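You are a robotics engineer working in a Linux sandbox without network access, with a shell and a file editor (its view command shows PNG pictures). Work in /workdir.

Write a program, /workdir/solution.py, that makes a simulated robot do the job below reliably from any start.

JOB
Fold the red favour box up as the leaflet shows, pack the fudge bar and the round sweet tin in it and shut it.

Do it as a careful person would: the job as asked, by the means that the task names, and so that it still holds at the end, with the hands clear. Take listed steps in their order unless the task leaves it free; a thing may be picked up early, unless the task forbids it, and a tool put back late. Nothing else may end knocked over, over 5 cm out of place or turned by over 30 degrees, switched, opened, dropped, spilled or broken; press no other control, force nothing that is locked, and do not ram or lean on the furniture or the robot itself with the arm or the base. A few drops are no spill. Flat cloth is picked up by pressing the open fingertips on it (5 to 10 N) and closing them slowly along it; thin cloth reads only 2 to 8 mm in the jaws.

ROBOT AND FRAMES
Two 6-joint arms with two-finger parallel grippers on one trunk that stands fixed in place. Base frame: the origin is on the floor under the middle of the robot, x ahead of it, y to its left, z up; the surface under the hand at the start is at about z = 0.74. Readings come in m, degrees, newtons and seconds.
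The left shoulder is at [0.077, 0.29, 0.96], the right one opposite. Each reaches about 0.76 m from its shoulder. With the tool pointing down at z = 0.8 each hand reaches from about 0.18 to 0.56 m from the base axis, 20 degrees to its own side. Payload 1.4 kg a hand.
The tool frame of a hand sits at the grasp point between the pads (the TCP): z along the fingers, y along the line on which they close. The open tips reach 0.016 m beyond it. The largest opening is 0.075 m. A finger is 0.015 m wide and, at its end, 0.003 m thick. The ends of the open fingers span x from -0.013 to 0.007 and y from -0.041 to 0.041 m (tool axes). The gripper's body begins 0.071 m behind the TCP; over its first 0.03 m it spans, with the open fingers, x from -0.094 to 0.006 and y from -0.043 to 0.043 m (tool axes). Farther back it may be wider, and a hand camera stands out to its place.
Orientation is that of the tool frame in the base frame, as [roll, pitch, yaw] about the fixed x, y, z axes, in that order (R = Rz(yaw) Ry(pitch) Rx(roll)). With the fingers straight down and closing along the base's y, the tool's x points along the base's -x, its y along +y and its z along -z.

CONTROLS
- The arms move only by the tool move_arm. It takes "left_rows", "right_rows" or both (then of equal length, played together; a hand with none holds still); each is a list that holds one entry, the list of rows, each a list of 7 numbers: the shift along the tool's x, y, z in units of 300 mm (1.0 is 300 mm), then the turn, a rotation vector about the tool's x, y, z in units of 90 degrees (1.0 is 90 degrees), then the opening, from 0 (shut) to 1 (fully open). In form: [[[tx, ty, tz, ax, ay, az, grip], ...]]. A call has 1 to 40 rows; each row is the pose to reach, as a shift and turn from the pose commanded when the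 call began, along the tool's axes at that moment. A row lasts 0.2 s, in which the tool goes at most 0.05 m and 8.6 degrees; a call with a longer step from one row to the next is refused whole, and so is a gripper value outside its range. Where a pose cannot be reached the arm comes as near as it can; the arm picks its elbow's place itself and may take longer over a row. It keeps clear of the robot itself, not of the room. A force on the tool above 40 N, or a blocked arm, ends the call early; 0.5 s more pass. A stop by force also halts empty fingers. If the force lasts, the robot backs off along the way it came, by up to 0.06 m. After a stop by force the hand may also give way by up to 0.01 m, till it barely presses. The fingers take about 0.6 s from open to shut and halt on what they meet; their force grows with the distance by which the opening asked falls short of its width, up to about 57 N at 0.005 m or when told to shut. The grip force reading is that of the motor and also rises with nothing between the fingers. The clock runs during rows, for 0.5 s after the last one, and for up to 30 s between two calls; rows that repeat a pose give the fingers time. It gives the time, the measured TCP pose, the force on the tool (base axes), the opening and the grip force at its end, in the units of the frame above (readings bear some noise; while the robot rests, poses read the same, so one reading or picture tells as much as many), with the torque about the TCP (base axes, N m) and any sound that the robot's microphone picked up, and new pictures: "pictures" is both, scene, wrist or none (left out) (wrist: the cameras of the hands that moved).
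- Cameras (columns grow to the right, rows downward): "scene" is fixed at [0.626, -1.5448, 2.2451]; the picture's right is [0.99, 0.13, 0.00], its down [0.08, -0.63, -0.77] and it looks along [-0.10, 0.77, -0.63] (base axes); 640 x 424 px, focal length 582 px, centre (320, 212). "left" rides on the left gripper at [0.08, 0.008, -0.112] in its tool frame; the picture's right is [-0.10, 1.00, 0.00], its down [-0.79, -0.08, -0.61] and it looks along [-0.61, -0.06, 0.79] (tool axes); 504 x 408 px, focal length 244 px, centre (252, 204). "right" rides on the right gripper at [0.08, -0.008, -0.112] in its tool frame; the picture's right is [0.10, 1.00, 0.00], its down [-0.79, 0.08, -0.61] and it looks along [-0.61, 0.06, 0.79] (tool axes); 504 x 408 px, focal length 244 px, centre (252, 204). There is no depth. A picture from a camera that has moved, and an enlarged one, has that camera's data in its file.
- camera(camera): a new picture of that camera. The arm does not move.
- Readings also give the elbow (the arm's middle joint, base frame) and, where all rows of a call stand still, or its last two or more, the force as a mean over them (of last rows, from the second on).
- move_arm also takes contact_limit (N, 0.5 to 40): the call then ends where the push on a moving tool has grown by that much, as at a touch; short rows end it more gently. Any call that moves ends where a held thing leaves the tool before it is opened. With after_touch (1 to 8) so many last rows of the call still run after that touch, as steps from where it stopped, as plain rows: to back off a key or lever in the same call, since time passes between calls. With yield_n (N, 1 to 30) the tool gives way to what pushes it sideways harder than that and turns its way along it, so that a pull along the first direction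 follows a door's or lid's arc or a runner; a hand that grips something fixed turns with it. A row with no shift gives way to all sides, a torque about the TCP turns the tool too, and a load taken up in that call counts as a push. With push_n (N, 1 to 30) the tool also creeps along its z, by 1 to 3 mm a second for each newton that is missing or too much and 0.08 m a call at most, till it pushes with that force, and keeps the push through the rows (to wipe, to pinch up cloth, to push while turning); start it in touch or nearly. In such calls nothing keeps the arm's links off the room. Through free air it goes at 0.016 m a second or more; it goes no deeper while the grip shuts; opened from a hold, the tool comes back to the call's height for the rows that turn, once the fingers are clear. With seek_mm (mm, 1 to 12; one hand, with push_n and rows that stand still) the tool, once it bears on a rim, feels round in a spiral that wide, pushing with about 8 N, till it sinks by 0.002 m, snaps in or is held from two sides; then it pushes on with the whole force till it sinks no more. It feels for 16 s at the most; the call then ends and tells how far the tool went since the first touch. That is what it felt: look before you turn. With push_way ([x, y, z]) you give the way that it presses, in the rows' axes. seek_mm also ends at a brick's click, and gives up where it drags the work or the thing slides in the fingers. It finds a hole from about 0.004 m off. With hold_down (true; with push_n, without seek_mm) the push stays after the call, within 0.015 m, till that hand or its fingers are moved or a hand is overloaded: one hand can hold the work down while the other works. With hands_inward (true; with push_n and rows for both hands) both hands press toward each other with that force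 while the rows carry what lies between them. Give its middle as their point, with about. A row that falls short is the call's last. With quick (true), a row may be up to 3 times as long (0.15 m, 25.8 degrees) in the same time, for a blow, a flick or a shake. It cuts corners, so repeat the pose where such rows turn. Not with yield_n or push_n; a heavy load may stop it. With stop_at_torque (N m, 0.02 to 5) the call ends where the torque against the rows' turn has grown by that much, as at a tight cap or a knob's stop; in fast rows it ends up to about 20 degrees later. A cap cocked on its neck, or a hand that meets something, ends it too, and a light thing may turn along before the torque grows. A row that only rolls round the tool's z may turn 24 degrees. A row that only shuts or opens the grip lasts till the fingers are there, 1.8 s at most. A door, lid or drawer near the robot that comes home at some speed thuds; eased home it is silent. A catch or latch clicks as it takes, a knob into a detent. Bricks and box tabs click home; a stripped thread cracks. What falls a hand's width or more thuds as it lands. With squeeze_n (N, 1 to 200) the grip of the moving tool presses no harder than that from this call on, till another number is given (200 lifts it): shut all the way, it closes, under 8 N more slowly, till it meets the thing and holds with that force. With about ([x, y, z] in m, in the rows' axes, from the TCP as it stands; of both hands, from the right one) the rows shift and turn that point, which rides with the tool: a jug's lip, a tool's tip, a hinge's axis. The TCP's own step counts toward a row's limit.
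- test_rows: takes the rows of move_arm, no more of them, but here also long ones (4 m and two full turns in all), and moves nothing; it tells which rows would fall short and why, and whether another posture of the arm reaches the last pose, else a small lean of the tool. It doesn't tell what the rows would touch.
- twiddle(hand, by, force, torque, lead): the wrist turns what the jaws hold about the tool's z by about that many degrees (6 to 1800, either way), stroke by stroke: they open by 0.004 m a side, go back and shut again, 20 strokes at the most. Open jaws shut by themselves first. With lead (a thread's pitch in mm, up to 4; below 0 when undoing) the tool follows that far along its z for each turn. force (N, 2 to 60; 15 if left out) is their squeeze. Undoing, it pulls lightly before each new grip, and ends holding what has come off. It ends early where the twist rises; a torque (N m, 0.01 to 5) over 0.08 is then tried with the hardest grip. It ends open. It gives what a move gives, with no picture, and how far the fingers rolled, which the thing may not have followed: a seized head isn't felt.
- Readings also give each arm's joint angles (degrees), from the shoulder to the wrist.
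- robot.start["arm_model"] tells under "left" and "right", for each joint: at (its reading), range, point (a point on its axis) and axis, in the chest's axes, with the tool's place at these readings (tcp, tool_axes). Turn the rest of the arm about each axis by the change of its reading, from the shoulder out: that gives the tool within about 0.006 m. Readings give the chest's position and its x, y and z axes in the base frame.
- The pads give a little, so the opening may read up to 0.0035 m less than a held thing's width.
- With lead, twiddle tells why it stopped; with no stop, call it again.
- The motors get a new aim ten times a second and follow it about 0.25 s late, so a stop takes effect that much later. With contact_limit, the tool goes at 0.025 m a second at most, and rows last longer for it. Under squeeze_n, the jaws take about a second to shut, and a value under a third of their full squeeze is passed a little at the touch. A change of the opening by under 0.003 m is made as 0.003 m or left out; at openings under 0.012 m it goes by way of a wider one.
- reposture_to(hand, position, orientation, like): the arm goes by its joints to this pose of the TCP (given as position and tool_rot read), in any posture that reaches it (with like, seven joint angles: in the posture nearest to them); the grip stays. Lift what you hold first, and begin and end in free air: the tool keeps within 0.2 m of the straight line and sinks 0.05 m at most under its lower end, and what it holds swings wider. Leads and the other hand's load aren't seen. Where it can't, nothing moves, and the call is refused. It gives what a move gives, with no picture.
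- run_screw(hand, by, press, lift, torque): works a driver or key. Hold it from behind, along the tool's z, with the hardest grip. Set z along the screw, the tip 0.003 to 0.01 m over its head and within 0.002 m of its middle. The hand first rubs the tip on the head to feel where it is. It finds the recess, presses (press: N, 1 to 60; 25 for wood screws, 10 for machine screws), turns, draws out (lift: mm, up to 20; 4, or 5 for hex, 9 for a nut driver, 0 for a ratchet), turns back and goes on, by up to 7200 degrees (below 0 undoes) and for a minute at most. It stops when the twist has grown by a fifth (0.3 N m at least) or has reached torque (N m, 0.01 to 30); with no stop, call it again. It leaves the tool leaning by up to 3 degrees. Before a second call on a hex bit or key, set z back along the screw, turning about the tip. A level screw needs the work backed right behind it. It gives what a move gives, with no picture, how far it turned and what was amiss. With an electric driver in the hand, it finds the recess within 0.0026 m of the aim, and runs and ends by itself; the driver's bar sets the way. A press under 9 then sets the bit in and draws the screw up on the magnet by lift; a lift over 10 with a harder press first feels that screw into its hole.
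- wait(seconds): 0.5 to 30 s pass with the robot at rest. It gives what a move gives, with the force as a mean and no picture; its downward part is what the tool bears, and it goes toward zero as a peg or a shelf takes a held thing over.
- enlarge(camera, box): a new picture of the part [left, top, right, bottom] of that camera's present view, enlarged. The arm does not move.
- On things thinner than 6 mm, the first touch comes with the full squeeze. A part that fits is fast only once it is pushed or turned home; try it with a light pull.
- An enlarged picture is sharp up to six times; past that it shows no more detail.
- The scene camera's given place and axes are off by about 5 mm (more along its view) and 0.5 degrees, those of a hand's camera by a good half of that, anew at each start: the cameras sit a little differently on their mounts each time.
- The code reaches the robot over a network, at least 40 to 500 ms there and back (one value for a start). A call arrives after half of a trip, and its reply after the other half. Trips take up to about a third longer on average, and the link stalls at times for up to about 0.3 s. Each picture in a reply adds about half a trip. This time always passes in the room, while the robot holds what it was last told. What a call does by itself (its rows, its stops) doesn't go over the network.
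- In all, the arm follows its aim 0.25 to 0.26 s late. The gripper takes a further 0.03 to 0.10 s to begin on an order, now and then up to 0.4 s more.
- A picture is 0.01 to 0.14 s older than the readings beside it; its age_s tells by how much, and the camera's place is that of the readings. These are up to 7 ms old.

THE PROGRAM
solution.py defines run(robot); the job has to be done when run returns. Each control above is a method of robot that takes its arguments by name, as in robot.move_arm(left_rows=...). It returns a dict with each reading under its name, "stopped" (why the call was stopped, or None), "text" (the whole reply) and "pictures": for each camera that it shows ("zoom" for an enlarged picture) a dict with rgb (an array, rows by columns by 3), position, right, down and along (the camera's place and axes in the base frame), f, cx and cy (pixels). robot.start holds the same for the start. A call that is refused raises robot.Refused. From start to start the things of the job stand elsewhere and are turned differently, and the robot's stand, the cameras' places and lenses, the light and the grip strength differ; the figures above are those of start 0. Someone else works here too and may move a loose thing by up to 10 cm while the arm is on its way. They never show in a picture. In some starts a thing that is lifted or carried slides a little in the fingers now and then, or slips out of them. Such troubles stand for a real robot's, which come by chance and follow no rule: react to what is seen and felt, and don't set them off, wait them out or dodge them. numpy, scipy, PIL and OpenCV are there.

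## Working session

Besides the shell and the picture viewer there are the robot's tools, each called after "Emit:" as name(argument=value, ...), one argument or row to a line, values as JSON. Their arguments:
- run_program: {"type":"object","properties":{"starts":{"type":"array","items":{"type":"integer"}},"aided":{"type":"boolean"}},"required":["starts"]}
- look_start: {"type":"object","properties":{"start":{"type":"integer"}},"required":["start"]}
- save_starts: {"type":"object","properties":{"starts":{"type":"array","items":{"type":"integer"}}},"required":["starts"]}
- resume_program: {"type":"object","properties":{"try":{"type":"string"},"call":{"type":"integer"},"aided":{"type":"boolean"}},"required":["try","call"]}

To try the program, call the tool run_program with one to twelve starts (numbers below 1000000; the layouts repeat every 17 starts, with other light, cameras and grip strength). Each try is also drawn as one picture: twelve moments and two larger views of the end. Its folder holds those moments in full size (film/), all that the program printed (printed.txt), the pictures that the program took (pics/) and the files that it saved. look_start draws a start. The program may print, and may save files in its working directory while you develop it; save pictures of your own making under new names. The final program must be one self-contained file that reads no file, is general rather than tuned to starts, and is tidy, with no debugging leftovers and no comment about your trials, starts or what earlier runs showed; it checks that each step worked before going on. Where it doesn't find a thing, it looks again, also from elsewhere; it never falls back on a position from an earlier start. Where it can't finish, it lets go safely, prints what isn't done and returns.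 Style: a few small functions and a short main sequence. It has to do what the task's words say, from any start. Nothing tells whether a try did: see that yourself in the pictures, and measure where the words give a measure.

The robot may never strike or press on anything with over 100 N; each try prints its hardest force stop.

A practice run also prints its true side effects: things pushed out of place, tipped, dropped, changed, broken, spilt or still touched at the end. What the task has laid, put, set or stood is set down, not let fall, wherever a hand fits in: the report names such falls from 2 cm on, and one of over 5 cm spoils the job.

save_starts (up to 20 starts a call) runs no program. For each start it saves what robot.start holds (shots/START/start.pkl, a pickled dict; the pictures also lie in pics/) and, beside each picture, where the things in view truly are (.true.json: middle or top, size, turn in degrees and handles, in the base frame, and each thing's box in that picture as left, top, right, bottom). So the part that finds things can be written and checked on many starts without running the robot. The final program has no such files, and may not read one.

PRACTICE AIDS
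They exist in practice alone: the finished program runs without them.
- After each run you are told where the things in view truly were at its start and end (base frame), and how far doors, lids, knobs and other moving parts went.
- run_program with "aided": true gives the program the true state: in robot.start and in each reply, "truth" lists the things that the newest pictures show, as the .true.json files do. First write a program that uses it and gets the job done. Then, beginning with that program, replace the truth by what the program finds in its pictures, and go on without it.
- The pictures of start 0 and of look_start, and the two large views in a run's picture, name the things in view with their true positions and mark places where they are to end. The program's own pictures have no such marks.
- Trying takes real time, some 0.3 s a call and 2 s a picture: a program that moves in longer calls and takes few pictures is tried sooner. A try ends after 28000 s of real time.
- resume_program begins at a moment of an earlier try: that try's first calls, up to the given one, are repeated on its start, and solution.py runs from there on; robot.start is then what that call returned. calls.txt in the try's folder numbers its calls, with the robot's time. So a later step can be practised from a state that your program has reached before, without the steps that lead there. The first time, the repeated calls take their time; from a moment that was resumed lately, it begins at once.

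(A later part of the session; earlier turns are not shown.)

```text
truly, at the start (base frame, m): red favour box middle [0.285, -0.061, 0.741], turned -72.0 degrees; fudge bar middle [0.325, -0.537, 0.758], turned -53.0 degrees; red favour box inside top [0.289, -0.059, 0.743], turned -72.0 degrees; round sweet tin middle [0.413, -0.48, 0.759], turned -57.0 degrees; red favour box front wall middle [0.191, -0.091, 0.741], turned to 0.0 degrees (shut 90.0, open 0.0); red favour box back wall middle [0.379, -0.03, 0.741], turned to -0.0 degrees (shut 90.0, open 0.0); red favour box left outer wall middle [0.242, 0.074, 0.741], turned to 0.0 degrees (shut 90.0, open 0.0); red favour box left front ear middle [0.151, 0.038, 0.741], turned to -0.0 degrees (shut 90.0, open 0.0); red favour box right outer wall middle [0.328, -0.195, 0.741], turned to 0.0 degrees (shut 90.0, open 0.0); red favour box right front ear middle [0.234, -0.219, 0.741], turned to -0.0 degrees (shut 90.0, open 0.0); red favour box left wall top middle [0.231, 0.108, 0.741], turned to 0.0 degrees (shut 90.0, open 0.0); red favour box left back ear middle [0.336, 0.098, 0.741], turned to 0.0 degrees (shut 90.0, open 0.0); red favour box right back ear middle [0.42, -0.159, 0.741], turned to 0.0 degrees (shut 90.0, open 0.0); red favour box right wall top middle [0.34, -0.229, 0.741], turned to 0.0 degrees (shut 90.0, open 0.0); red favour box left inner wall middle [0.22, 0.141, 0.741], turned to 0.0 degrees (shut 90.0, open 0.0); red favour box right inner wall middle [0.35, -0.262, 0.741], turned to 0.0 degrees (shut 90.0, open 0.0)
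truly, at the end (base frame, m): red favour box middle [0.374, -0.018, 0.742], turned -89.0 degrees; fudge bar middle [0.325, -0.537, 0.758], turned -53.0 degrees; red favour box inside top [0.378, -0.018, 0.743], turned -89.0 degrees; round sweet tin middle [0.413, -0.48, 0.759], turned -57.0 degrees; red favour box left front ear middle [0.333, 0.097, 0.773], turned to 69.1 degrees (shut 90.0, open 0.0); red favour box front wall middle [0.307, -0.019, 0.774], turned to 88.7 degrees (shut 90.0, open 0.0); red favour box right front ear middle [0.334, -0.139, 0.773], turned to 59.3 degrees (shut 90.0, open 0.0); red favour box right back ear middle [0.432, -0.128, 0.783], turned to 78.8 degrees (shut 90.0, open 0.0); red favour box right inner wall middle [0.376, -0.199, 0.786], turned to 29.4 degrees (shut 90.0, open 0.0); red favour box right outer wall middle [0.376, -0.159, 0.745], turned to 6.5 degrees (shut 90.0, open 0.0); red favour box left outer wall middle [0.372, 0.123, 0.742], turned to 0.4 degrees (shut 90.0, open 0.0); red favour box right wall top middle [0.376, -0.193, 0.752], turned to 47.7 degrees (shut 90.0, open 0.0); red favour box left back ear middle [0.431, 0.1, 0.782], turned to 64.2 degrees (shut 90.0, open 0.0); red favour box back wall middle [0.457, -0.017, 0.77], turned to 59.9 degrees (shut 90.0, open 0.0); red favour box right lid wing middle [0.509, -0.138, 0.854], turned to -0.3 degrees (shut 90.0, open 0.0); red favour box lid middle [0.507, -0.017, 0.853], turned to -1.0 degrees (shut 90.0, open 0.0)
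truly, parts that move: red favour box front wall turns from 90 (shut) to 0 (open) degrees: 0 at the start, 0 to 134.7 on the way, 88.7 at the end; red favour box back wall turns from 90 (shut) to 0 (open) degrees: -0 at the start, -0.1 to 121.2 on the way, 59.9 at the end; red favour box left outer wall turns from 90 (shut) to 0 (open) degrees: 0 at the start, 0 to 4.8 on the way, 0.4 at the end; red favour box left front ear turns from 90 (shut) to 0 (open) degrees: -0 at the start, -0.7 to 87.7 on the way, 69.1 at the end; red favour box right outer wall turns from 90 (shut) to 0 (open) degrees: 0 at the start, -0.3 to 90.3 on the way, 6.5 at the end; red favour box right front ear turns from 90 (shut) to 0 (open) degrees: -0 at the start, -0.7 to 97.2 on the way, 59.3 at the end; red favour box left wall top turns from 90 (shut) to 0 (open) degrees: 0 at the start, 0 to 1.1 on the way, 0.9 at the end; red favour box left back ear turns from 90 (shut) to 0 (open) degrees: 0 at the start, -0.6 to 84.3 on the way, 64.2 at the end

start 86: the program ran to its end; ended at 959 s after 601 calls; force stops 1, the hardest at 48 N; side effects: none; picture: runs/084_start86/film.png
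truly, at the start (base frame, m): red favour box middle [0.318, 0.222, 0.741], turned -29.0 degrees; fudge bar middle [0.715, -0.003, 0.758], turned 43.0 degrees; red favour box inside top [0.32, 0.226, 0.743], turned -29.0 degrees; round sweet tin middle [0.649, 0.078, 0.759], turned 39.0 degrees; red favour box back wall middle [0.367, 0.309, 0.741], turned to -0.0 degrees (shut 90.0, open 0.0); red favour box left outer wall middle [0.195, 0.292, 0.741], turned to 0.0 degrees (shut 90.0, open 0.0); red favour box left back ear middle [0.249, 0.374, 0.741], turned to 0.0 degrees (shut 90.0, open 0.0); red favour box front wall middle [0.27, 0.136, 0.741], turned to 0.0 degrees (shut 90.0, open 0.0); red favour box left wall top middle [0.164, 0.309, 0.741], turned to 0.0 degrees (shut 90.0, open 0.0); red favour box left front ear middle [0.153, 0.203, 0.741], turned to -0.0 degrees (shut 90.0, open 0.0); red favour box lid middle [0.415, 0.394, 0.741], turned to -0.0 degrees (shut 90.0, open 0.0); red favour box left inner wall middle [0.133, 0.326, 0.741], turned to 0.0 degrees (shut 90.0, open 0.0); red favour box right outer wall middle [0.441, 0.153, 0.741], turned to 0.0 degrees (shut 90.0, open 0.0); red favour box right back ear middle [0.484, 0.242, 0.741], turned to 0.0 degrees (shut 90.0, open 0.0); red favour box left lid wing middle [0.309, 0.454, 0.741], turned to 0.0 degrees (shut 90.0, open 0.0); red favour box right front ear middle [0.388, 0.071, 0.741], turned to -0.0 degrees (shut 90.0, open 0.0)
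truly, at the end (base frame, m): red favour box left wall top middle [0.315, 0.21, 0.806], turned to 92.9 degrees (shut 90.0, open 0.0); red favour box left outer wall middle [0.313, 0.212, 0.774], turned to 89.6 degrees (shut 90.0, open 0.0); red favour box left lid wing middle [0.32, 0.203, 0.78], turned to 89.1 degrees (shut 90.0, open 0.0); red favour box left inner wall middle [0.318, 0.207, 0.774], turned to 86.5 degrees (shut 90.0, open 0.0); red favour box lid middle [0.384, 0.13, 0.804], turned to 90.9 degrees (shut 90.0, open 0.0); red favour box back wall middle [0.434, 0.173, 0.774], turned to 91.2 degrees (shut 90.0, open 0.0); red favour box right wall top middle [0.452, 0.05, 0.806], turned to 91.7 degrees (shut 90.0, open 0.0); red favour box front wall middle [0.333, 0.086, 0.774], turned to 89.2 degrees (shut 90.0, open 0.0); red favour box tuck flap middle [0.335, 0.088, 0.773], turned to 88.8 degrees (shut 90.0, open 0.0); red favour box right lid wing middle [0.447, 0.056, 0.78], turned to 89.1 degrees (shut 90.0, open 0.0); red favour box right outer wall middle [0.455, 0.047, 0.774], turned to 89.6 degrees (shut 90.0, open 0.0); red favour box right inner wall middle [0.45, 0.053, 0.774], turned to 87.6 degrees (shut 90.0, open 0.0)
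truly, parts that move: red favour box back wall turns from 90 (shut) to 0 (open) degrees: -0 at the start, -0 to 121.7 on the way, 91.2 at the end; red favour box left outer wall turns from 90 (shut) to 0 (open) degrees: 0 at the start, -0.7 to 90.4 on the way, 89.6 at the end; red favour box left back ear turns from 90 (shut) to 0 (open) degrees: 0 at the start, 0 to 90 on the way, 89.6 at the end; red favour box front wall turns from 90 (shut) to 0 (open) degrees: 0 at the start, 0 to 136.8 on the way, 89.2 at the end; red favour box left wall top turns from 90 (shut) to 0 (open) degrees: 0 at the start, 0 to 97.1 on the way, 92.9 at the end; red favour box left front ear turns from 90 (shut) to 0 (open) degrees: -0 at the start, -3.1 to 90 on the way, 89.6 at the end; red favour box lid turns from 90 (shut) to 0 (open) degrees: -0 at the start, -1.6 to 90.9 on the way, 90.9 at the end; red favour box left inner wall turns from 90 (shut) to 0 (open) degrees: 0 at the start, 0 to 111.1 on the way, 86.5 at the end

start 87: the program ran to its end; ended at 1020 s after 660 calls; force stops 8, the hardest at 55 N; side effects: favour front is still touched; picture: runs/084_start87/film.png
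truly, at the start (base frame, m): red favour box middle [0.269, 0.249, 0.741], turned -28.0 degrees; fudge bar middle [0.633, 0.028, 0.758], turned 137.0 degrees; red favour box inside top [0.271, 0.252, 0.743], turned -28.0 degrees; round sweet tin middle [0.556, -0.043, 0.759], turned 133.0 degrees; red favour box back wall middle [0.316, 0.336, 0.741], turned to -0.0 degrees (shut 90.0, open 0.0); red favour box right back ear middle [0.434, 0.27, 0.741], turned to 0.0 degrees (shut 90.0, open 0.0); red favour box lid middle [0.362, 0.421, 0.741], turned to 0.0 degrees (shut 90.0, open 0.0); red favour box right outer wall middle [0.393, 0.181, 0.741], turned to 0.0 degrees (shut 90.0, open 0.0); red favour box right lid wing middle [0.47, 0.365, 0.741], turned to 0.0 degrees (shut 90.0, open 0.0); red favour box left back ear middle [0.197, 0.399, 0.741], turned to 0.0 degrees (shut 90.0, open 0.0); red favour box right wall top middle [0.424, 0.164, 0.741], turned to 0.0 degrees (shut 90.0, open 0.0); red favour box front wall middle [0.222, 0.162, 0.741], turned to 0.0 degrees (shut 90.0, open 0.0); red favour box left outer wall middle [0.145, 0.316, 0.741], turned to 0.0 degrees (shut 90.0, open 0.0); red favour box left lid wing middle [0.256, 0.48, 0.741], turned to 0.0 degrees (shut 90.0, open 0.0); red favour box right inner wall middle [0.455, 0.148, 0.741], turned to 0.0 degrees (shut 90.0, open 0.0); red favour box right front ear middle [0.341, 0.098, 0.741], turned to -0.0 degrees (shut 90.0, open 0.0)
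truly, at the end (base frame, m): red favour box middle [0.372, 0.2, 0.741], turned -90.0 degrees; fudge bar middle [0.634, 0.027, 0.758], turned 137.0 degrees; red favour box inside top [0.376, 0.2, 0.743], turned -90.0 degrees; round sweet tin middle [0.557, -0.044, 0.759], turned 133.0 degrees; red favour box front wall middle [0.306, 0.2, 0.774], turned to 91.1 degrees (shut 90.0, open 0.0); red favour box left front ear middle [0.335, 0.309, 0.772], turned to 81.7 degrees (shut 90.0, open 0.0); red favour box right inner wall middle [0.373, 0.099, 0.775], turned to 93.2 degrees (shut 90.0, open 0.0); red favour box right wall top middle [0.373, 0.095, 0.807], turned to 86.2 degrees (shut 90.0, open 0.0); red favour box right outer wall middle [0.373, 0.092, 0.774], turned to 89.6 degrees (shut 90.0, open 0.0); red favour box left back ear middle [0.408, 0.31, 0.772], turned to 80.8 degrees (shut 90.0, open 0.0); red favour box left lid wing middle [0.438, 0.322, 0.873], turned to -1.1 degrees (shut 90.0, open 0.0); red favour box left outer wall middle [0.371, 0.341, 0.742], turned to 0.0 degrees (shut 90.0, open 0.0); red favour box left wall top middle [0.371, 0.376, 0.744], turned to 47.2 degrees (shut 90.0, open 0.0); red favour box lid middle [0.438, 0.201, 0.871], turned to -0.8 degrees (shut 90.0, open 0.0); red favour box left inner wall middle [0.371, 0.4, 0.77], turned to 0.1 degrees (shut 90.0, open 0.0); red favour box back wall middle [0.438, 0.201, 0.774], turned to 90.7 degrees (shut 90.0, open 0.0)
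truly, parts that move: red favour box back wall turns from 90 (shut) to 0 (open) degrees: -0 at the start, -0 to 122 on the way, 90.7 at the end; red favour box right back ear turns from 90 (shut) to 0 (open) degrees: 0 at the start, 0 to 169.3 on the way, 89.6 at the end; red favour box lid turns from 90 (shut) to 0 (open) degrees: 0 at the start, -1.6 to 7.7 on the way, -0.8 at the end; red favour box right outer wall turns from 90 (shut) to 0 (open) degrees: 0 at the start, -0.1 to 90.4 on the way, 89.6 at the end; red favour box right lid wing turns from 90 (shut) to 0 (open) degrees: 0 at the start, -0.2 to 1.1 on the way, -0.1 at the end; red favour box left back ear turns from 90 (shut) to 0 (open) degrees: 0 at the start, 0 to 92.9 on the way, 80.8 at the end; red favour box right wall top turns from 90 (shut) to 0 (open) degrees: 0 at the start, -0.1 to 98.7 on the way, 86.2 at the end; red favour box front wall turns from 90 (shut) to 0 (open) degrees: 0 at the start, 0 to 136.1 on the way, 91.1 at the end

start 72: the program ran to its end; ended at 1135 s after 594 calls; force stops 0; side effects: none; picture: runs/084_start72/film.png
truly, at the start (base frame, m): red favour box middle [0.262, 0.148, 0.741], turned -34.0 degrees; fudge bar middle [0.612, -0.092, 0.758], turned -109.0 degrees; red favour box inside top [0.265, 0.151, 0.743], turned -34.0 degrees; round sweet tin middle [0.708, -0.133, 0.759], turned -113.0 degrees; red favour box front wall middle [0.207, 0.066, 0.741], turned to 0.0 degrees (shut 90.0, open 0.0); red favour box right outer wall middle [0.379, 0.068, 0.741], turned to 0.0 degrees (shut 90.0, open 0.0); red favour box right front ear middle [0.319, -0.009, 0.741], turned to -0.0 degrees (shut 90.0, open 0.0); red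 favour box back wall middle [0.318, 0.23, 0.741], turned to -0.0 degrees (shut 90.0, open 0.0); red favour box left outer wall middle [0.146, 0.227, 0.741], turned to 0.0 degrees (shut 90.0, open 0.0); red favour box left front ear middle [0.096, 0.143, 0.741], turned to -0.0 degrees (shut 90.0, open 0.0); red favour box right wall top middle [0.409, 0.048, 0.741], turned to 0.0 degrees (shut 90.0, open 0.0); red favour box right back ear middle [0.429, 0.153, 0.741], turned to 0.0 degrees (shut 90.0, open 0.0); red favour box left wall top middle [0.116, 0.247, 0.741], turned to 0.0 degrees (shut 90.0, open 0.0); red favour box left back ear middle [0.206, 0.305, 0.741], turned to 0.0 degrees (shut 90.0, open 0.0); red favour box right inner wall middle [0.438, 0.028, 0.741], turned to 0.0 degrees (shut 90.0, open 0.0); red favour box left inner wall middle [0.087, 0.267, 0.741], turned to 0.0 degrees (shut 90.0, open 0.0)
truly, at the end (base frame, m): red favour box middle [0.396, 0.14, 0.741], turned -49.0 degrees; red favour box left wall top middle [0.327, 0.22, 0.806], turned to 93.2 degrees (shut 90.0, open 0.0); red favour box left outer wall middle [0.324, 0.222, 0.774], turned to 89.6 degrees (shut 90.0, open 0.0); red favour box left lid wing middle [0.332, 0.213, 0.78], turned to 89.1 degrees (shut 90.0, open 0.0); red favour box left inner wall middle [0.329, 0.217, 0.774], turned to 86.1 degrees (shut 90.0, open 0.0); red favour box lid middle [0.396, 0.14, 0.804], turned to 90.9 degrees (shut 90.0, open 0.0); red favour box back wall middle [0.445, 0.183, 0.774], turned to 91.2 degrees (shut 90.0, open 0.0); red favour box right wall top middle [0.465, 0.061, 0.806], turned to 92.0 degrees (shut 90.0, open 0.0); red favour box front wall middle [0.345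, 0.096, 0.774], turned to 89.2 degrees (shut 90.0, open 0.0); red favour box tuck flap middle [0.347, 0.098, 0.773], turned to 88.8 degrees (shut 90.0, open 0.0); red favour box right lid wing middle [0.459, 0.066, 0.78], turned to 89.1 degrees (shut 90.0, open 0.0); red favour box right outer wall middle [0.467, 0.058, 0.774], turned to 89.6 degrees (shut 90.0, open 0.0); red favour box right inner wall middle [0.462, 0.064, 0.774], turned to 87.4 degrees (shut 90.0, open 0.0); sweets parts board middle [0.658, -0.111, 0.744], turned -113.0 degrees
truly, parts that move: red favour box front wall turns from 90 (shut) to 0 (open) degrees: 0 at the start, 0 to 136.2 on the way, 89.2 at the end; red favour box right outer wall turns from 90 (shut) to 0 (open) degrees: 0 at the start, -0.1 to 90.4 on the way, 89.6 at the end; red favour box right front ear turns from 90 (shut) to 0 (open) degrees: -0 at the start, -2.3 to 90 on the way, 89.6 at the end; red favour box back wall turns from 90 (shut) to 0 (open) degrees: -0 at the start, -0.1 to 122.6 on the way, 91.2 at the end; red favour box left outer wall turns from 90 (shut) to 0 (open) degrees: 0 at the start, 0 to 90 on the way, 89.6 at the end; red favour box left front ear turns from 90 (shut) to 0 (open) degrees: -0 at the start, -2.3 to 89.6 on the way, 89.6 at the end; red favour box right wall top turns from 90 (shut) to 0 (open) degrees: 0 at the start, -0.2 to 96.1 on the way, 92 at the end; red favour box right back ear turns from 90 (shut) to 0 (open) degrees: 0 at the start, 0 to 90 on the way, 89.6 at the end
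```

```bash
cd /workdir/dev; ./brief 084
```

```text
== start63: sur47 front135 back181 ears227 sr286 sl331 wl365 wr409 tuck419 get419 toD437 p1466 p2494 shut524 end528 
== start64: sur47 front99 back179 ears227 sr309 sl364 wl398 wr442 tuck452 get452 toD470 p1499 p2526 shut556 end560 
== start65: sur47 front102 back148 ears195 sr253 sl298 wl333 wr377 tuck387 get387 toD405 p1434 p2463 shut493 end497 
== start66: sur47 front115 back160 ears208 248 33 (right): at 46 N  [right inner wall does not roll over] 2x[tabs of the right inner wall have not clicked home] [right outer wall is not folded far enough] ! FAILED: the right outer wall is not folded far enough 
== start67: sur50 front131 back177 ears223 sr280 sl325 wl359 wr403 tuck413 get413 toD431 p1463 p2491 shut523 end527 
== start68: sur47 front140 back187 ears235 sr309 sl362 wl396 wr440 tuck450 get450 toD468 p1498 p2526 shut556 end560 
== start69: sur47 front111 back167 ears213 sr279 sl326 wl360 wr404 tuck414 get444 toD462 p1491 p2540 shut570 end574 
== start70: sur48 front127 back184 ears231 sr300 sl345 wl380 wr424 tuck434 get464 toD482 p1511 p2540 shut570 end574 
== start71: sur47 front121 back176 ears230 3x[tabs of the right inner wall have not clicked home] [right outer wall is not folded far enough] ! FAILED: the box is not to be seen 
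== start72: sur47 front126 back171 ears228 sr289 [there is no free way for the left] sl353 [there is no free way for the left] wl406 wr450 tuck460 get460 toD478 p1508 p2559 shut590 end594 
== start86: sur47 front127 back182 ears229 sr303 336 3 (left): at 48 N  sl349 wl385 wr430 tuck440 get470 toD488 p1517 p2567 shut597 end601 
== start87: sur48 front127 back182 ears230 sr300 [left outer wall is not folded far enough] [tabs of the left inner wall have not clicked home] 457 3 (left): at 47 N  479 3 (left): at 43 N  489 3 (left): at 40 N  [tabs of the left inner wall have not clicked home] 536 3 (left): at 41 N  558 3 (left): at 43 N  [tabs of the left inner wall have not clicked home] 615 3 (left): at 42 N  626 3 (left): at 55 N  647 3 (left): at 52 N  ! FAILED: the tabs of the left inner wall have not clicked h 
```

```bash
cd /workdir/dev; sed -n '/^def flap/,/^def fold_wing/p' src/g_folding.py | grep -v '^$'; for s in 66 71; do echo == $s; sed -n '/MARK ears/,/Trying/p' ../runs/084_start$s/log.txt | grep -v "let_go\|end_front\|^? plan\|take_hold" | cut -c1-125 | tail -19; done
```

```text
def flap(arm, outer, top, inner):
    """The angles of the three creases of a side flap, and of the ears that it pushes in."""
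    ears = {f"{arm.hand} {end} ear": 90 for end in ("front", "back") if outer > 70}
    return {f"{arm.hand} outer wall": outer, f"{arm.hand} wall top": top, f"{arm.hand} inner wall": inner} | ears
def raise_flap(arm):
    rig = arm.rig
    hold(arm.other, 75)
    steps = [Step(tips_at(apply(rig.box, mm(x * arm.side, 0, z))), panels=rig.panels(flap(arm, *angles)))
             for x, z, angles in ((268, 14, (0, 0, 0)), (192, 14, (30, 4, 3)), (188, 40, (34, 8, 7)))]
    steps += [pushing(rig, f"{arm.hand} inner wall", (x * arm.side, 0), flap(arm, *angles), push, off)
              for x, angles, push, off in ((200, (42, 6, 5), 1, 0), (203, (60, 7, 6), 1.5, 0), (205, (78, 8, 7), 2, 0),
                                           (205, (96, 10, 8), 2.5, 0), (205, (70, 3, 2), 0, 0), (205, (42, 0, 0), 0, 8))]
    steps = approach(arm, *steps)
    slip_under(arm, steps[:2], 13 if rig.locked else 9)
    rig.expect(flap(arm, 42, 2, 1))
    arm.move(*steps[2:], pace=0.012)
    rig.look()
    require(rig, f"{arm.hand} outer wall", 28)
def prop_walls(rig):
    """Stand the front and the back wall just short of upright, and keep them so with the fingers' slanted edges on their left ears."""
    def bar(angle, push=0, above=0, raised=11):
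        """One edge on the back ear, with its wall at this angle, and the other this far up over the front ear."""
        place = apply(inv(rig.box) @ rig.panels({"back wall": angle})["left back ear"], mm(-132, 127.5, 0))
        radial = unit((place - mm(0, 66.5, 0)) * (0, 1, 1))
        force = (push > 0) * np.cross(X, radial) * resistance(rig, "back wall", angle) / 0.068 - push * radial
        hand = pose(place + above * Z, -raised * X) @ hand_at((0, 0, 0), (sin(50), 0, -cos(50)), X, mm(-30, -40.5, -11))
        return Step(rig.box @ hand, JAWS, rig.box[:3, :3] @ force, mm(-30, -37.5, -11))
    def prop(backward):
        return bar(88, raised=0)._replace(force=rig.box[:3, :3] @ (0, backward, -30), point=mm(-30, 0, -11))
    arm, backward = rig.left, 5
    hold(rig.right, 86)
    approach(arm, bar(rig.angle("back wall"), above=0.02))
    arm.trim()
    start = rig.angle("back wall")
    arm.move(bar(start, 0, 0.003), bar(start, 10), bar(start / 2 + 46, 12), bar(92, 14), bar(88, 15, raised=0), prop(0))
    let_go(rig.right)
    for _ in range(3):
        arm.move(prop(backward))
        rig.expect({"front wall": 88, "back wall": 89, "right outer wall": rig.angle("right outer wall")})
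        rig.look()
        uneven = rig.angle("back wall") - rig.angle("front wall")
        if abs(uneven) < 2.5:
            break
        backward += np.clip(uneven, -6, 4)
    for crease, least in (("front wall", 83), ("back wall", 83), ("right outer wall", 25)):
        require(rig, crease, least)
def roll_flap(arm):
    """The leading finger rolls the inner wall over the ears while the other backs the outer wall; then the jaws nip both."""
    rig, inner, out = arm.rig, f"{arm.hand} inner wall", arm.side * arm.rig.box[:3, 0]
    def rolling(x, off, angles, jaws, inward, down, tolerance):
        panels = rig.panels(flap(arm, *np.maximum(angles, now)))
        place = apply(panels[inner], mm(x * arm.side, 0, -1.4 - off))
        return one_finger(place, out, jaws, -inward * out - down * Z, panels, tolerance)
    def inside(x, z, angle, jaws, down):
        return one_finger(apply(rig.box, mm(x * arm.side, 0, z)), out, jaws, -down * Z, rig.panels(flap(arm, 90, 90, angle)))
    now = [rig.angle(crease) for crease in flap(arm, 0, 0, 0)]
    if now[0] > 80:
        steps = [inside(82, 90, 90, 0.045, 0), inside(82, 27, 90, 0.045, 0)]
    else:
        steps = [rolling(216, 12, now, 0, 0, 0, 70), rolling(214, 0, (58, 10, 8), 0.02, 2, 0, 60),
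                 rolling(213, 0, (78, 20, 12), 0.06, 2, 1, 45), rolling(212, 0, (91, 50, 12), JAWS, 2, 2, 30),
                 rolling(211, 0, (91, 76, 13), JAWS, 2, 3, 20), rolling(212, 0, (91, 95, 25), JAWS, 1, 3, 0),
                 rolling(214, 0, (90, 95, 48), 0.058, 0, 3, 0), inside(82, 27, 62, 0.035, 3)]
    *steps, nip = approach(arm, *steps, inside(84, 10, 72, 0.026, 3), inside(84, 10, 72, 0.026, 0), inside(100, 15, 90, 0.01, 0))
    rig.expect(flap(arm, 48, 45, 55))
    for _ in range(4):
        if not rig.clicks:
            with suppress(Failed):
                arm.move(*steps, pace=0.012)
            if norm((arm.tool - nip.pose)[:3, 3]) > 0.035:
                raise Failed(f"the {inner} does not roll over")
            with suppress(Failed):
                stroke_down(arm, nip.pose)
            steps = [Step(pose(0.004 * Z) @ nip.pose, 0.02)]
    arm.move(*(Step(pose(up * Z) @ nip.pose, jaws) for up, jaws in ((0, 0.03), (0.01, 0.045), (0.08, 0.045))), squeeze_n=200)
def stroke_down(arm, nip):
    """Nip the double wall, bear down and ease the grip till it slips, which draws the tabs into their slots."""
    arm.move(Step(nip), Step(nip), squeeze_n=200)
    arm.clench(0)
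    rig, grip, slipped = arm.rig, arm.tool, 0
    for squeeze in (30, 22, 22, 16):
        if rig.clicks < 2:
            slipped = (arm.tool - grip)[2, 3] if norm(arm.felt) < 30 else slipped
            with suppress(Failed):
                arm.move(*[Step(pose(slipped * Z) @ grip, 0, rig.box[:3, :3] @ (10 * arm.side, 0, -30))] * 3, squeeze_n=squeeze)
    arm.move(Step(pose(0.003 * Z) @ arm.tool))
    arm.move(Step(arm.tool, 0.02), squeeze_n=200)
def flatten_top(arm):
    """Press the top of the double wall flat with the fingers' slanted edges."""
    box = arm.rig.box
    slants, edge = ATTITUDES[:, :3, :3] @ SLANT @ box[:3, :3], mm(-18, 0, 1)
    attitudes = ATTITUDES[(arm.side * slants[:, 0] > 0.5) & (abs(slants[:, 2] - 0.15) < 0.15)]
    tops = pose(apply(box, mm(101 * arm.side, 0, 70))) @ attitudes @ pose(-edge)
    above, top = approach(arm, Step(pose(0.02 * Z) @ tops), Step(tops, 0, -10 * Z, edge, touching=True, holding=True))
    arm.trim()
    arm.bear_down(top, 26)
    arm.move(Step(arm.tool), above)
def fold_side(arm):
    """Raise the outer wall on this hand's side, roll the inner wall over the ears and seat its tabs."""
    rig, outer = arm.rig, f"{arm.hand} outer wall"
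    if not rig.clicks:
        carry(arm.other, SIDE_ZONE)
        if rig.angle(outer) < 28:
            fold_ears(arm)
            raise_flap(arm)
        if rig.locked or rig.angle(outer) > 80:
            hold(arm.other, 90)
        else:
            prop_walls(rig)
        roll_flap(arm)
    rig.lock([*flap(arm, 90, 90, 90), "front wall", "back wall"])
    flatten_top(arm)
    if not rig.clicks:
        rig.expect(flap(arm, 90, 90, 90) | flap(arm, 48, 45, 55) | (SPRUNG_BACK if arm is rig.right else {}))
        raise Failed(f"the tabs of the {arm.hand} inner wall have not clicked home")
    rig.clicks = 0
def fold_wing(arm):
== 66
MARK ears 208 t=371 (356 177 -85) fw:82 bw:47 rfe:92 rbe:86 lfe:89 lbe:83
+ 213 look confirm 0.72 (354 175 -86) fw:76 bw:47 rfe:86 rbe:85 lfe:87 lbe:82
. 214 lip_under l -67 -74 60 e -3 4 1 F 1 -1 -2 w2.4/50  
. 215 lip_under r 192 1 12 e 0 1 -2 F 2 -2 1 w0.0/35  
. 216 lip_under l -57 -79 31 e 0 -1 0 F -2 -1 2 w2.4/50  
. 217 aise_flap r 187 0 57 e 0 0 -1 F -1 0 2 w0.0/34  
+ 220 look raise_flap 0.67** (349 178 -86) fw:77 bw:48 rfe:86 rbe:85 row:44 rwt:1 riw:-1 lfe:88 lbe:83
+ 230 look confirm 0.70** (348 179 -86) fw:78 bw:47 rfe:86 rbe:85 row:42 rwt:5 riw:0 lfe:87 lbe:80
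+ 236 look confirm 0.69** (352 180 -86) fw:85 bw:49 rfe:87 rbe:85 row:40 rwt:5 riw:1 lfe:86 lbe:81
. 238 rop_walls l -112 -8 58 e -3 -9 -4 F 2 1 17 w75.0/0  
. 240 rop_walls l -113 -4 58 e -3 -5 -4 F 0 -5 19 w74.5/0  
+ 243 look prop_walls 0.80 (352 181 -86) fw:89 bw:89 rfe:87 rbe:86 row:42 rwt:4 riw:-1 lfe:83 lbe:78
+ 247 look confirm 0.77 (353 181 -86) fw:89 bw:88 rfe:84 rbe:85 row:42 rwt:4 riw:-1 lfe:82 lbe:77
!NOTE 248 stopped in row 33 (right hand):  at 46 N 
. 248 roll_flap r 101 18 55 e 0 0 0 F -1 -1 7 w33.2/47  
Trying again: the right inner wall does not roll over.
== 71
. 302 roke_down r 109 3 2 e -5 6 2 F -2 -1 12 w8.9/16  
. 303 roke_down r 108 5 5 e -1 2 3 F 1 -2 0 w20.0/1  
. 304 roll_flap r 101 3 19 e -4 3 0 F -2 1 -3 w20.0/0  
. 305 roke_down r 106 2 17 e 1 2 2 F 2 3 12 w8.3/57  
. 306 clench r 106 2 17 e 1 2 2 F 1 1 12 w8.6/31  
. 307 clench r 106 2 17 e 1 2 2 F 1 0 11 w8.6/30  
. 308 clench r 106 2 17 e 1 2 2 F 1 0 12 w8.3/57  
. 309 roke_down r 113 -2 13 e 7 -4 -3 F -5 1 23 w8.6/30  
. 310 roke_down r 114 -4 8 e 8 -6 -5 F -4 -1 28 w8.8/24  
. 311 roke_down r 114 -3 4 e 8 -5 -5 F -6 -1 25 w9.0/21  
. 312 roke_down r 114 -3 -2 e 8 -4 -5 F -6 1 25 w9.0/17  
. 313 roke_down r 109 4 3 e -4 6 1 F -2 -1 8 w8.9/17  
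. 314 roke_down r 112 4 4 e 3 0 1 F 3 -4 6 w19.7/0  
. 315 roll_flap r 102 3 95 e -3 3 0 F -1 1 -2 w44.5/0  
+ 319 look confirm 0.81 (369 -10 -90) lfe:87 lbe:79
. 321 bear_down r 104 -7 66 e 3 -7 -4 F 3 -2 17 w0.0/43  
. 322 bear_down r 105 -8 64 e 4 -8 -6 F 2 -3 23 w0.0/43  
. 323 atten_top r 79 -7 87 e -1 1 1 F 0 0 -2 w0.0/43  
Trying again: the tabs of the right inner wall have not clicked home.
```

```bash
cd /workdir/dev; ls; wc -l src/*.py; grep -n "^def " src/g_folding.py
```

```text
base.py
brief
bw.py
dbg.py
ed.py
exp.py
fake.py
ge.py
go.py
gs.py
harness.py
kin.py
last.sh
lay.py
ld.py
logs
mv.py
old
ov.py
pc.py
pl.py
plr.py
py
rect.py
rl.py
rm.py
rm2.py
rooms.pkl
sc.py
se.py
sim.py
src
sv.py
t.py
t2.py
tr.py
tun.py
two
util.py
v1.py
vt.py
way.py
  240 src/a_geom.py
  281 src/b_vision.py
  313 src/c_motion.py
  154 src/d_room.py
  202 src/e_rig.py
  236 src/f_handling.py
  371 src/g_folding.py
  224 src/h_main.py
 2021 total
16:def ratchet_front(arm):
35:def scoop_front(arm):
53:def overfold_front(arm):
61:def fold_front_wall(rig):
78:def lift_floor(arm):
97:def fold_back_wall(rig):
124:def fold_ears(arm):
133:def fold_all_ears(rig):
139:def flap(arm, outer, top, inner):
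145:def raise_flap(arm):
161:def prop_walls(rig):
193:def roll_flap(arm):
227:def stroke_down(arm, nip):
241:def flatten_top(arm):
253:def fold_side(arm):
274:def fold_wing(arm):
285:def fold_tuck(rig):
292:def closing_force(rig, place, torque, radial):
298:def lower_lid(arm):
315:def brace(arm):
332:def shut_lid(rig):
```

```bash
cd /workdir/dev; sed -n 120,273p src/g_folding.py; sed -n 165,224p src/h_main.py
```

```text
    stand_by(rig.left)
    require(rig, "back wall", 48)


def fold_ears(arm):
    for end, y, front in (("back", 102, 92), ("front", -92, 82)):
        ear = f"{arm.hand} {end} ear"
        if arm.rig.angle(ear) < 74:
            hold(arm.other, front)
            sweep(arm, ear, (155 * arm.side, y), 172, 2)
            require(arm.rig, ear, 72)


def fold_all_ears(rig):
    carry(rig.right, SIDE_ZONE)
    for arm in rig.arms:
        fold_ears(arm)


def flap(arm, outer, top, inner):
    """The angles of the three creases of a side flap, and of the ears that it pushes in."""
    ears = {f"{arm.hand} {end} ear": 90 for end in ("front", "back") if outer > 70}
    return {f"{arm.hand} outer wall": outer, f"{arm.hand} wall top": top, f"{arm.hand} inner wall": inner} | ears


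def raise_flap(arm):
    rig = arm.rig
    hold(arm.other, 75)
    steps = [Step(tips_at(apply(rig.box, mm(x * arm.side, 0, z))), panels=rig.panels(flap(arm, *angles)))
             for x, z, angles in ((268, 14, (0, 0, 0)), (192, 14, (30, 4, 3)), (188, 40, (34, 8, 7)))]
    steps += [pushing(rig, f"{arm.hand} inner wall", (x * arm.side, 0), flap(arm, *angles), push, off)
              for x, angles, push, off in ((200, (42, 6, 5), 1, 0), (203, (60, 7, 6), 1.5, 0), (205, (78, 8, 7), 2, 0),
                                           (205, (96, 10, 8), 2.5, 0), (205, (70, 3, 2), 0, 0), (205, (42, 0, 0), 0, 8))]
    steps = approach(arm, *steps)
    slip_under(arm, steps[:2], 13 if rig.locked else 9)
    rig.expect(flap(arm, 42, 2, 1))
    arm.move(*steps[2:], pace=0.012)
    rig.look()
    require(rig, f"{arm.hand} outer wall", 28)


def prop_walls(rig):
    """Stand the front and the back wall just short of upright, and keep them so with the fingers' slanted edges on their left ears."""
    def bar(angle, push=0, above=0, raised=11):
        """One edge on the back ear, with its wall at this angle, and the other this far up over the front ear."""
        place = apply(inv(rig.box) @ rig.panels({"back wall": angle})["left back ear"], mm(-132, 127.5, 0))
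        radial = unit((place - mm(0, 66.5, 0)) * (0, 1, 1))
        force = (push > 0) * np.cross(X, radial) * resistance(rig, "back wall", angle) / 0.068 - push * radial
        hand = pose(place + above * Z, -raised * X) @ hand_at((0, 0, 0), (sin(50), 0, -cos(50)), X, mm(-30, -40.5, -11))
        return Step(rig.box @ hand, JAWS, rig.box[:3, :3] @ force, mm(-30, -37.5, -11))

    def prop(backward):
        return bar(88, raised=0)._replace(force=rig.box[:3, :3] @ (0, backward, -30), point=mm(-30, 0, -11))

    arm, backward = rig.left, 5
    hold(rig.right, 86)
    approach(arm, bar(rig.angle("back wall"), above=0.02))
    arm.trim()
    start = rig.angle("back wall")
    arm.move(bar(start, 0, 0.003), bar(start, 10), bar(start / 2 + 46, 12), bar(92, 14), bar(88, 15, raised=0), prop(0))
    let_go(rig.right)
    for _ in range(3):
        arm.move(prop(backward))
        rig.expect({"front wall": 88, "back wall": 89, "right outer wall": rig.angle("right outer wall")})
        rig.look()
        uneven = rig.angle("back wall") - rig.angle("front wall")
        if abs(uneven) < 2.5:
            break
        backward += np.clip(uneven, -6, 4)
    for crease, least in (("front wall", 83), ("back wall", 83), ("right outer wall", 25)):
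        require(rig, crease, least)


def roll_flap(arm):
    """The leading finger rolls the inner wall over the ears while the other backs the outer wall; then the jaws nip both."""
    rig, inner, out = arm.rig, f"{arm.hand} inner wall", arm.side * arm.rig.box[:3, 0]

    def rolling(x, off, angles, jaws, inward, down, tolerance):
        panels = rig.panels(flap(arm, *np.maximum(angles, now)))
        place = apply(panels[inner], mm(x * arm.side, 0, -1.4 - off))
        return one_finger(place, out, jaws, -inward * out - down * Z, panels, tolerance)

    def inside(x, z, angle, jaws, down):
        return one_finger(apply(rig.box, mm(x * arm.side, 0, z)), out, jaws, -down * Z, rig.panels(flap(arm, 90, 90, angle)))

    now = [rig.angle(crease) for crease in flap(arm, 0, 0, 0)]
    if now[0] > 80:
        steps = [inside(82, 90, 90, 0.045, 0), inside(82, 27, 90, 0.045, 0)]
    else:
        steps = [rolling(216, 12, now, 0, 0, 0, 70), rolling(214, 0, (58, 10, 8), 0.02, 2, 0, 60),
                 rolling(213, 0, (78, 20, 12), 0.06, 2, 1, 45), rolling(212, 0, (91, 50, 12), JAWS, 2, 2, 30),
                 rolling(211, 0, (91, 76, 13), JAWS, 2, 3, 20), rolling(212, 0, (91, 95, 25), JAWS, 1, 3, 0),
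                 rolling(214, 0, (90, 95, 48), 0.058, 0, 3, 0), inside(82, 27, 62, 0.035, 3)]
    *steps, nip = approach(arm, *steps, inside(84, 10, 72, 0.026, 3), inside(84, 10, 72, 0.026, 0), inside(100, 15, 90, 0.01, 0))
    rig.expect(flap(arm, 48, 45, 55))
    for _ in range(4):
        if not rig.clicks:
            with suppress(Failed):
                arm.move(*steps, pace=0.012)
            if norm((arm.tool - nip.pose)[:3, 3]) > 0.035:
                raise Failed(f"the {inner} does not roll over")
            with suppress(Failed):
                stroke_down(arm, nip.pose)
            steps = [Step(pose(0.004 * Z) @ nip.pose, 0.02)]
    arm.move(*(Step(pose(up * Z) @ nip.pose, jaws) for up, jaws in ((0, 0.03), (0.01, 0.045), (0.08, 0.045))), squeeze_n=200)


def stroke_down(arm, nip):
    """Nip the double wall, bear down and ease the grip till it slips, which draws the tabs into their slots."""
    arm.move(Step(nip), Step(nip), squeeze_n=200)
    arm.clench(0)
    rig, grip, slipped = arm.rig, arm.tool, 0
    for squeeze in (30, 22, 22, 16):
        if rig.clicks < 2:
            slipped = (arm.tool - grip)[2, 3] if norm(arm.felt) < 30 else slipped
            with suppress(Failed):
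                arm.move(*[Step(pose(slipped * Z) @ grip, 0, rig.box[:3, :3] @ (10 * arm.side, 0, -30))] * 3, squeeze_n=squeeze)
    arm.move(Step(pose(0.003 * Z) @ arm.tool))
    arm.move(Step(arm.tool, 0.02), squeeze_n=200)


def flatten_top(arm):
    """Press the top of the double wall flat with the fingers' slanted edges."""
    box = arm.rig.box
    slants, edge = ATTITUDES[:, :3, :3] @ SLANT @ box[:3, :3], mm(-18, 0, 1)
    attitudes = ATTITUDES[(arm.side * slants[:, 0] > 0.5) & (abs(slants[:, 2] - 0.15) < 0.15)]
    tops = pose(apply(box, mm(101 * arm.side, 0, 70))) @ attitudes @ pose(-edge)
    above, top = approach(arm, Step(pose(0.02 * Z) @ tops), Step(tops, 0, -10 * Z, edge, touching=True, holding=True))
    arm.trim()
    arm.bear_down(top, 26)
    arm.move(Step(arm.tool), above)


def fold_side(arm):
    """Raise the outer wall on this hand's side, roll the inner wall over the ears and seat its tabs."""
    rig, outer = arm.rig, f"{arm.hand} outer wall"
    if not rig.clicks:
        carry(arm.other, SIDE_ZONE)
        if rig.angle(outer) < 28:
            fold_ears(arm)
            raise_flap(arm)
        if rig.locked or rig.angle(outer) > 80:
            hold(arm.other, 90)
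        else:
            prop_walls(rig)
        roll_flap(arm)
    rig.lock([*flap(arm, 90, 90, 90), "front wall", "back wall"])
    flatten_top(arm)
    if not rig.clicks:
        rig.expect(flap(arm, 90, 90, 90) | flap(arm, 48, 45, 55) | (SPRUNG_BACK if arm is rig.right else {}))
        raise Failed(f"the tabs of the {arm.hand} inner wall have not clicked home")
    rig.clicks = 0


    for _ in range(4):
        if not arm.load and norm((rig.room.things[name] - rig.box)[:2, 3]) < 0.17 and seen_in_box(arm, name):
            take_from_wall(arm, name)
            if not arm.load:
                return rig.unpacked.remove(name)
        if not arm.load:
            locate(rig, name)
            pick_up(arm, name)
        set_down(arm, places_at_hand(arm) if arm.makeshift else places_in_box(rig, name))
    raise Failed(f"the {name} is not in the box")


# ---------------------------------------------------------------- the job

def clear_hands(rig):
    """Let go of the box and take the empty hands away from it."""
    for arm in sorted(rig.arms, key=lambda arm: arm.has_box):
        with suppress(Failed):
            let_go(arm)
        with suppress(Failed):
            if not arm.load:
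                jaws, close = min(arm.width + 0.015, JAWS), arm.clearance(arm.joints, arm.width).min() < 0.05
                arm.move(Step(arm.tool, jaws), Step(arm.tool @ pose(-0.05 * close * Z), jaws), squeeze_n=200)
        with suppress(Failed):
            if not arm.load:
                stand_by(arm)


def attempt(rig, step, *arguments):
    """Do a step; where it fails, stand back, look at the box anew and try again."""
    for tries_left in (4, 3, 2, 1, 0):
        try:
            return step(*arguments)
        except Failed as trouble:
            if not tries_left:
                raise
            print(f"Trying again: {trouble}.")
            clear_hands(rig)
            rig.expect({crease: min(rig.angle(crease), SPRUNG_BACK.get(crease, 90)) for crease in CREASES - rig.known.keys()})
            with suppress(Failed):
                rig.look(0.6, 0.3, 180)


def run(robot):
    rig = Rig(robot)
    left, right = rig.arms
    steps = [(survey, rig), (fold_front_wall, rig), (fold_back_wall, rig), (fold_all_ears, rig),
             (fold_side, right), (fold_side, left), (fold_wing, left), (fold_wing, right), (fold_tuck, rig),
             (bring_to_hand, right, "fudge bar"), (carry, right, SHUT_ZONE), (pack, right), (pack, right), (shut_lid, rig)]
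    try:
        while steps:
            attempt(rig, *steps[0])
            del steps[0]
        print("The box is folded, packed and shut.")
    except Failed as trouble:
        print(f"Stopped, as {trouble}. Not done:", ", ".join(step.__name__.replace("_", " ") for step, *_ in steps))
        with suppress(Failed):
            if right.load:
                set_down(right, rig.room.things[right.load])
    clear_hands(rig)
```

```bash
cd /workdir/dev; cat brief; ls /workdir/runs | tail -15; ls /workdir/runs/084_start87; wc /workdir/runs/084_start87/log.txt
```

```text
#!/bin/bash
# brief RUN : one compact line per start
for d in /workdir/runs/$1*; do echo -n "== ${d##*_}: "; grep -E "^(MARK|Trying|!NOTE.*(N|blocked|thud)|! <|! .*LOST|Traceback|.*Error)" $d/log.txt | grep -v -E "heard: click|left the tool" | sed -E 's/^MARK (\w+) ([0-9]+).*/\1\2/; s/Trying again: (the )?(.*)\./[\2]/; s/!NOTE //; s/stopped in row//; s/<run_path>.Failed/FAILED/; s/ hand//; s/ +/ /g' | cut -c1-60 | uniq -c | sed -E 's/^ +1 //; s/^ +([0-9]+) /\1x/' | tr '\n' ' '; echo; done
083_start52
083_start53
083_start70
084_start63
084_start64
084_start65
084_start66
084_start67
084_start68
084_start69
084_start70
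084_start71
084_start72
084_start86
084_start87
calls.txt
film
film.png
log.txt
look0005.pkl
look0011.pkl
look0015.pkl
look0019.pkl
look0023.pkl
look0029.pkl
look0033.pkl
look0037.pkl
look0041.pkl
look0053.pkl
look0059.pkl
look0063.pkl
look0075.pkl
look0079.pkl
look0091.pkl
look0095.pkl
look0107.pkl
look0120.pkl
look0126.pkl
look0131.pkl
look0135.pkl
look0149.pkl
look0157.pkl
look0169.pkl
look0176.pkl
look0180.pkl
look0187.pkl
look0191.pkl
look0196.pkl
look0200.pkl
look0205.pkl
look0210.pkl
look0216.pkl
look0221.pkl
look0226.pkl
look0230.pkl
look0238.pkl
look0243.pkl
look0250.pkl
look0255.pkl
look0259.pkl
look0265.pkl
look0272.pkl
look0276.pkl
look0280.pkl
look0294.pkl
look0304.pkl
look0308.pkl
look0314.pkl
look0321.pkl
look0329.pkl
look0333.pkl
look0337.pkl
look0346.pkl
look0351.pkl
look0355.pkl
look0360.pkl
look0367.pkl
look0372.pkl
look0421.pkl
look0434.pkl
look0438.pkl
look0442.pkl
look0448.pkl
look0497.pkl
look0511.pkl
look0515.pkl
look0519.pkl
look0527.pkl
look0578.pkl
look0592.pkl
look0596.pkl
look0600.pkl
look0606.pkl
look0655.pkl
mark_back.pkl
mark_ears.pkl
mark_front.pkl
mark_sr.pkl
mark_sur.pkl
pics
printed.txt
sight0045.pkl
sight0048.pkl
solution.py
  439  6512 25381 /workdir/runs/084_start87/log.txt
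```

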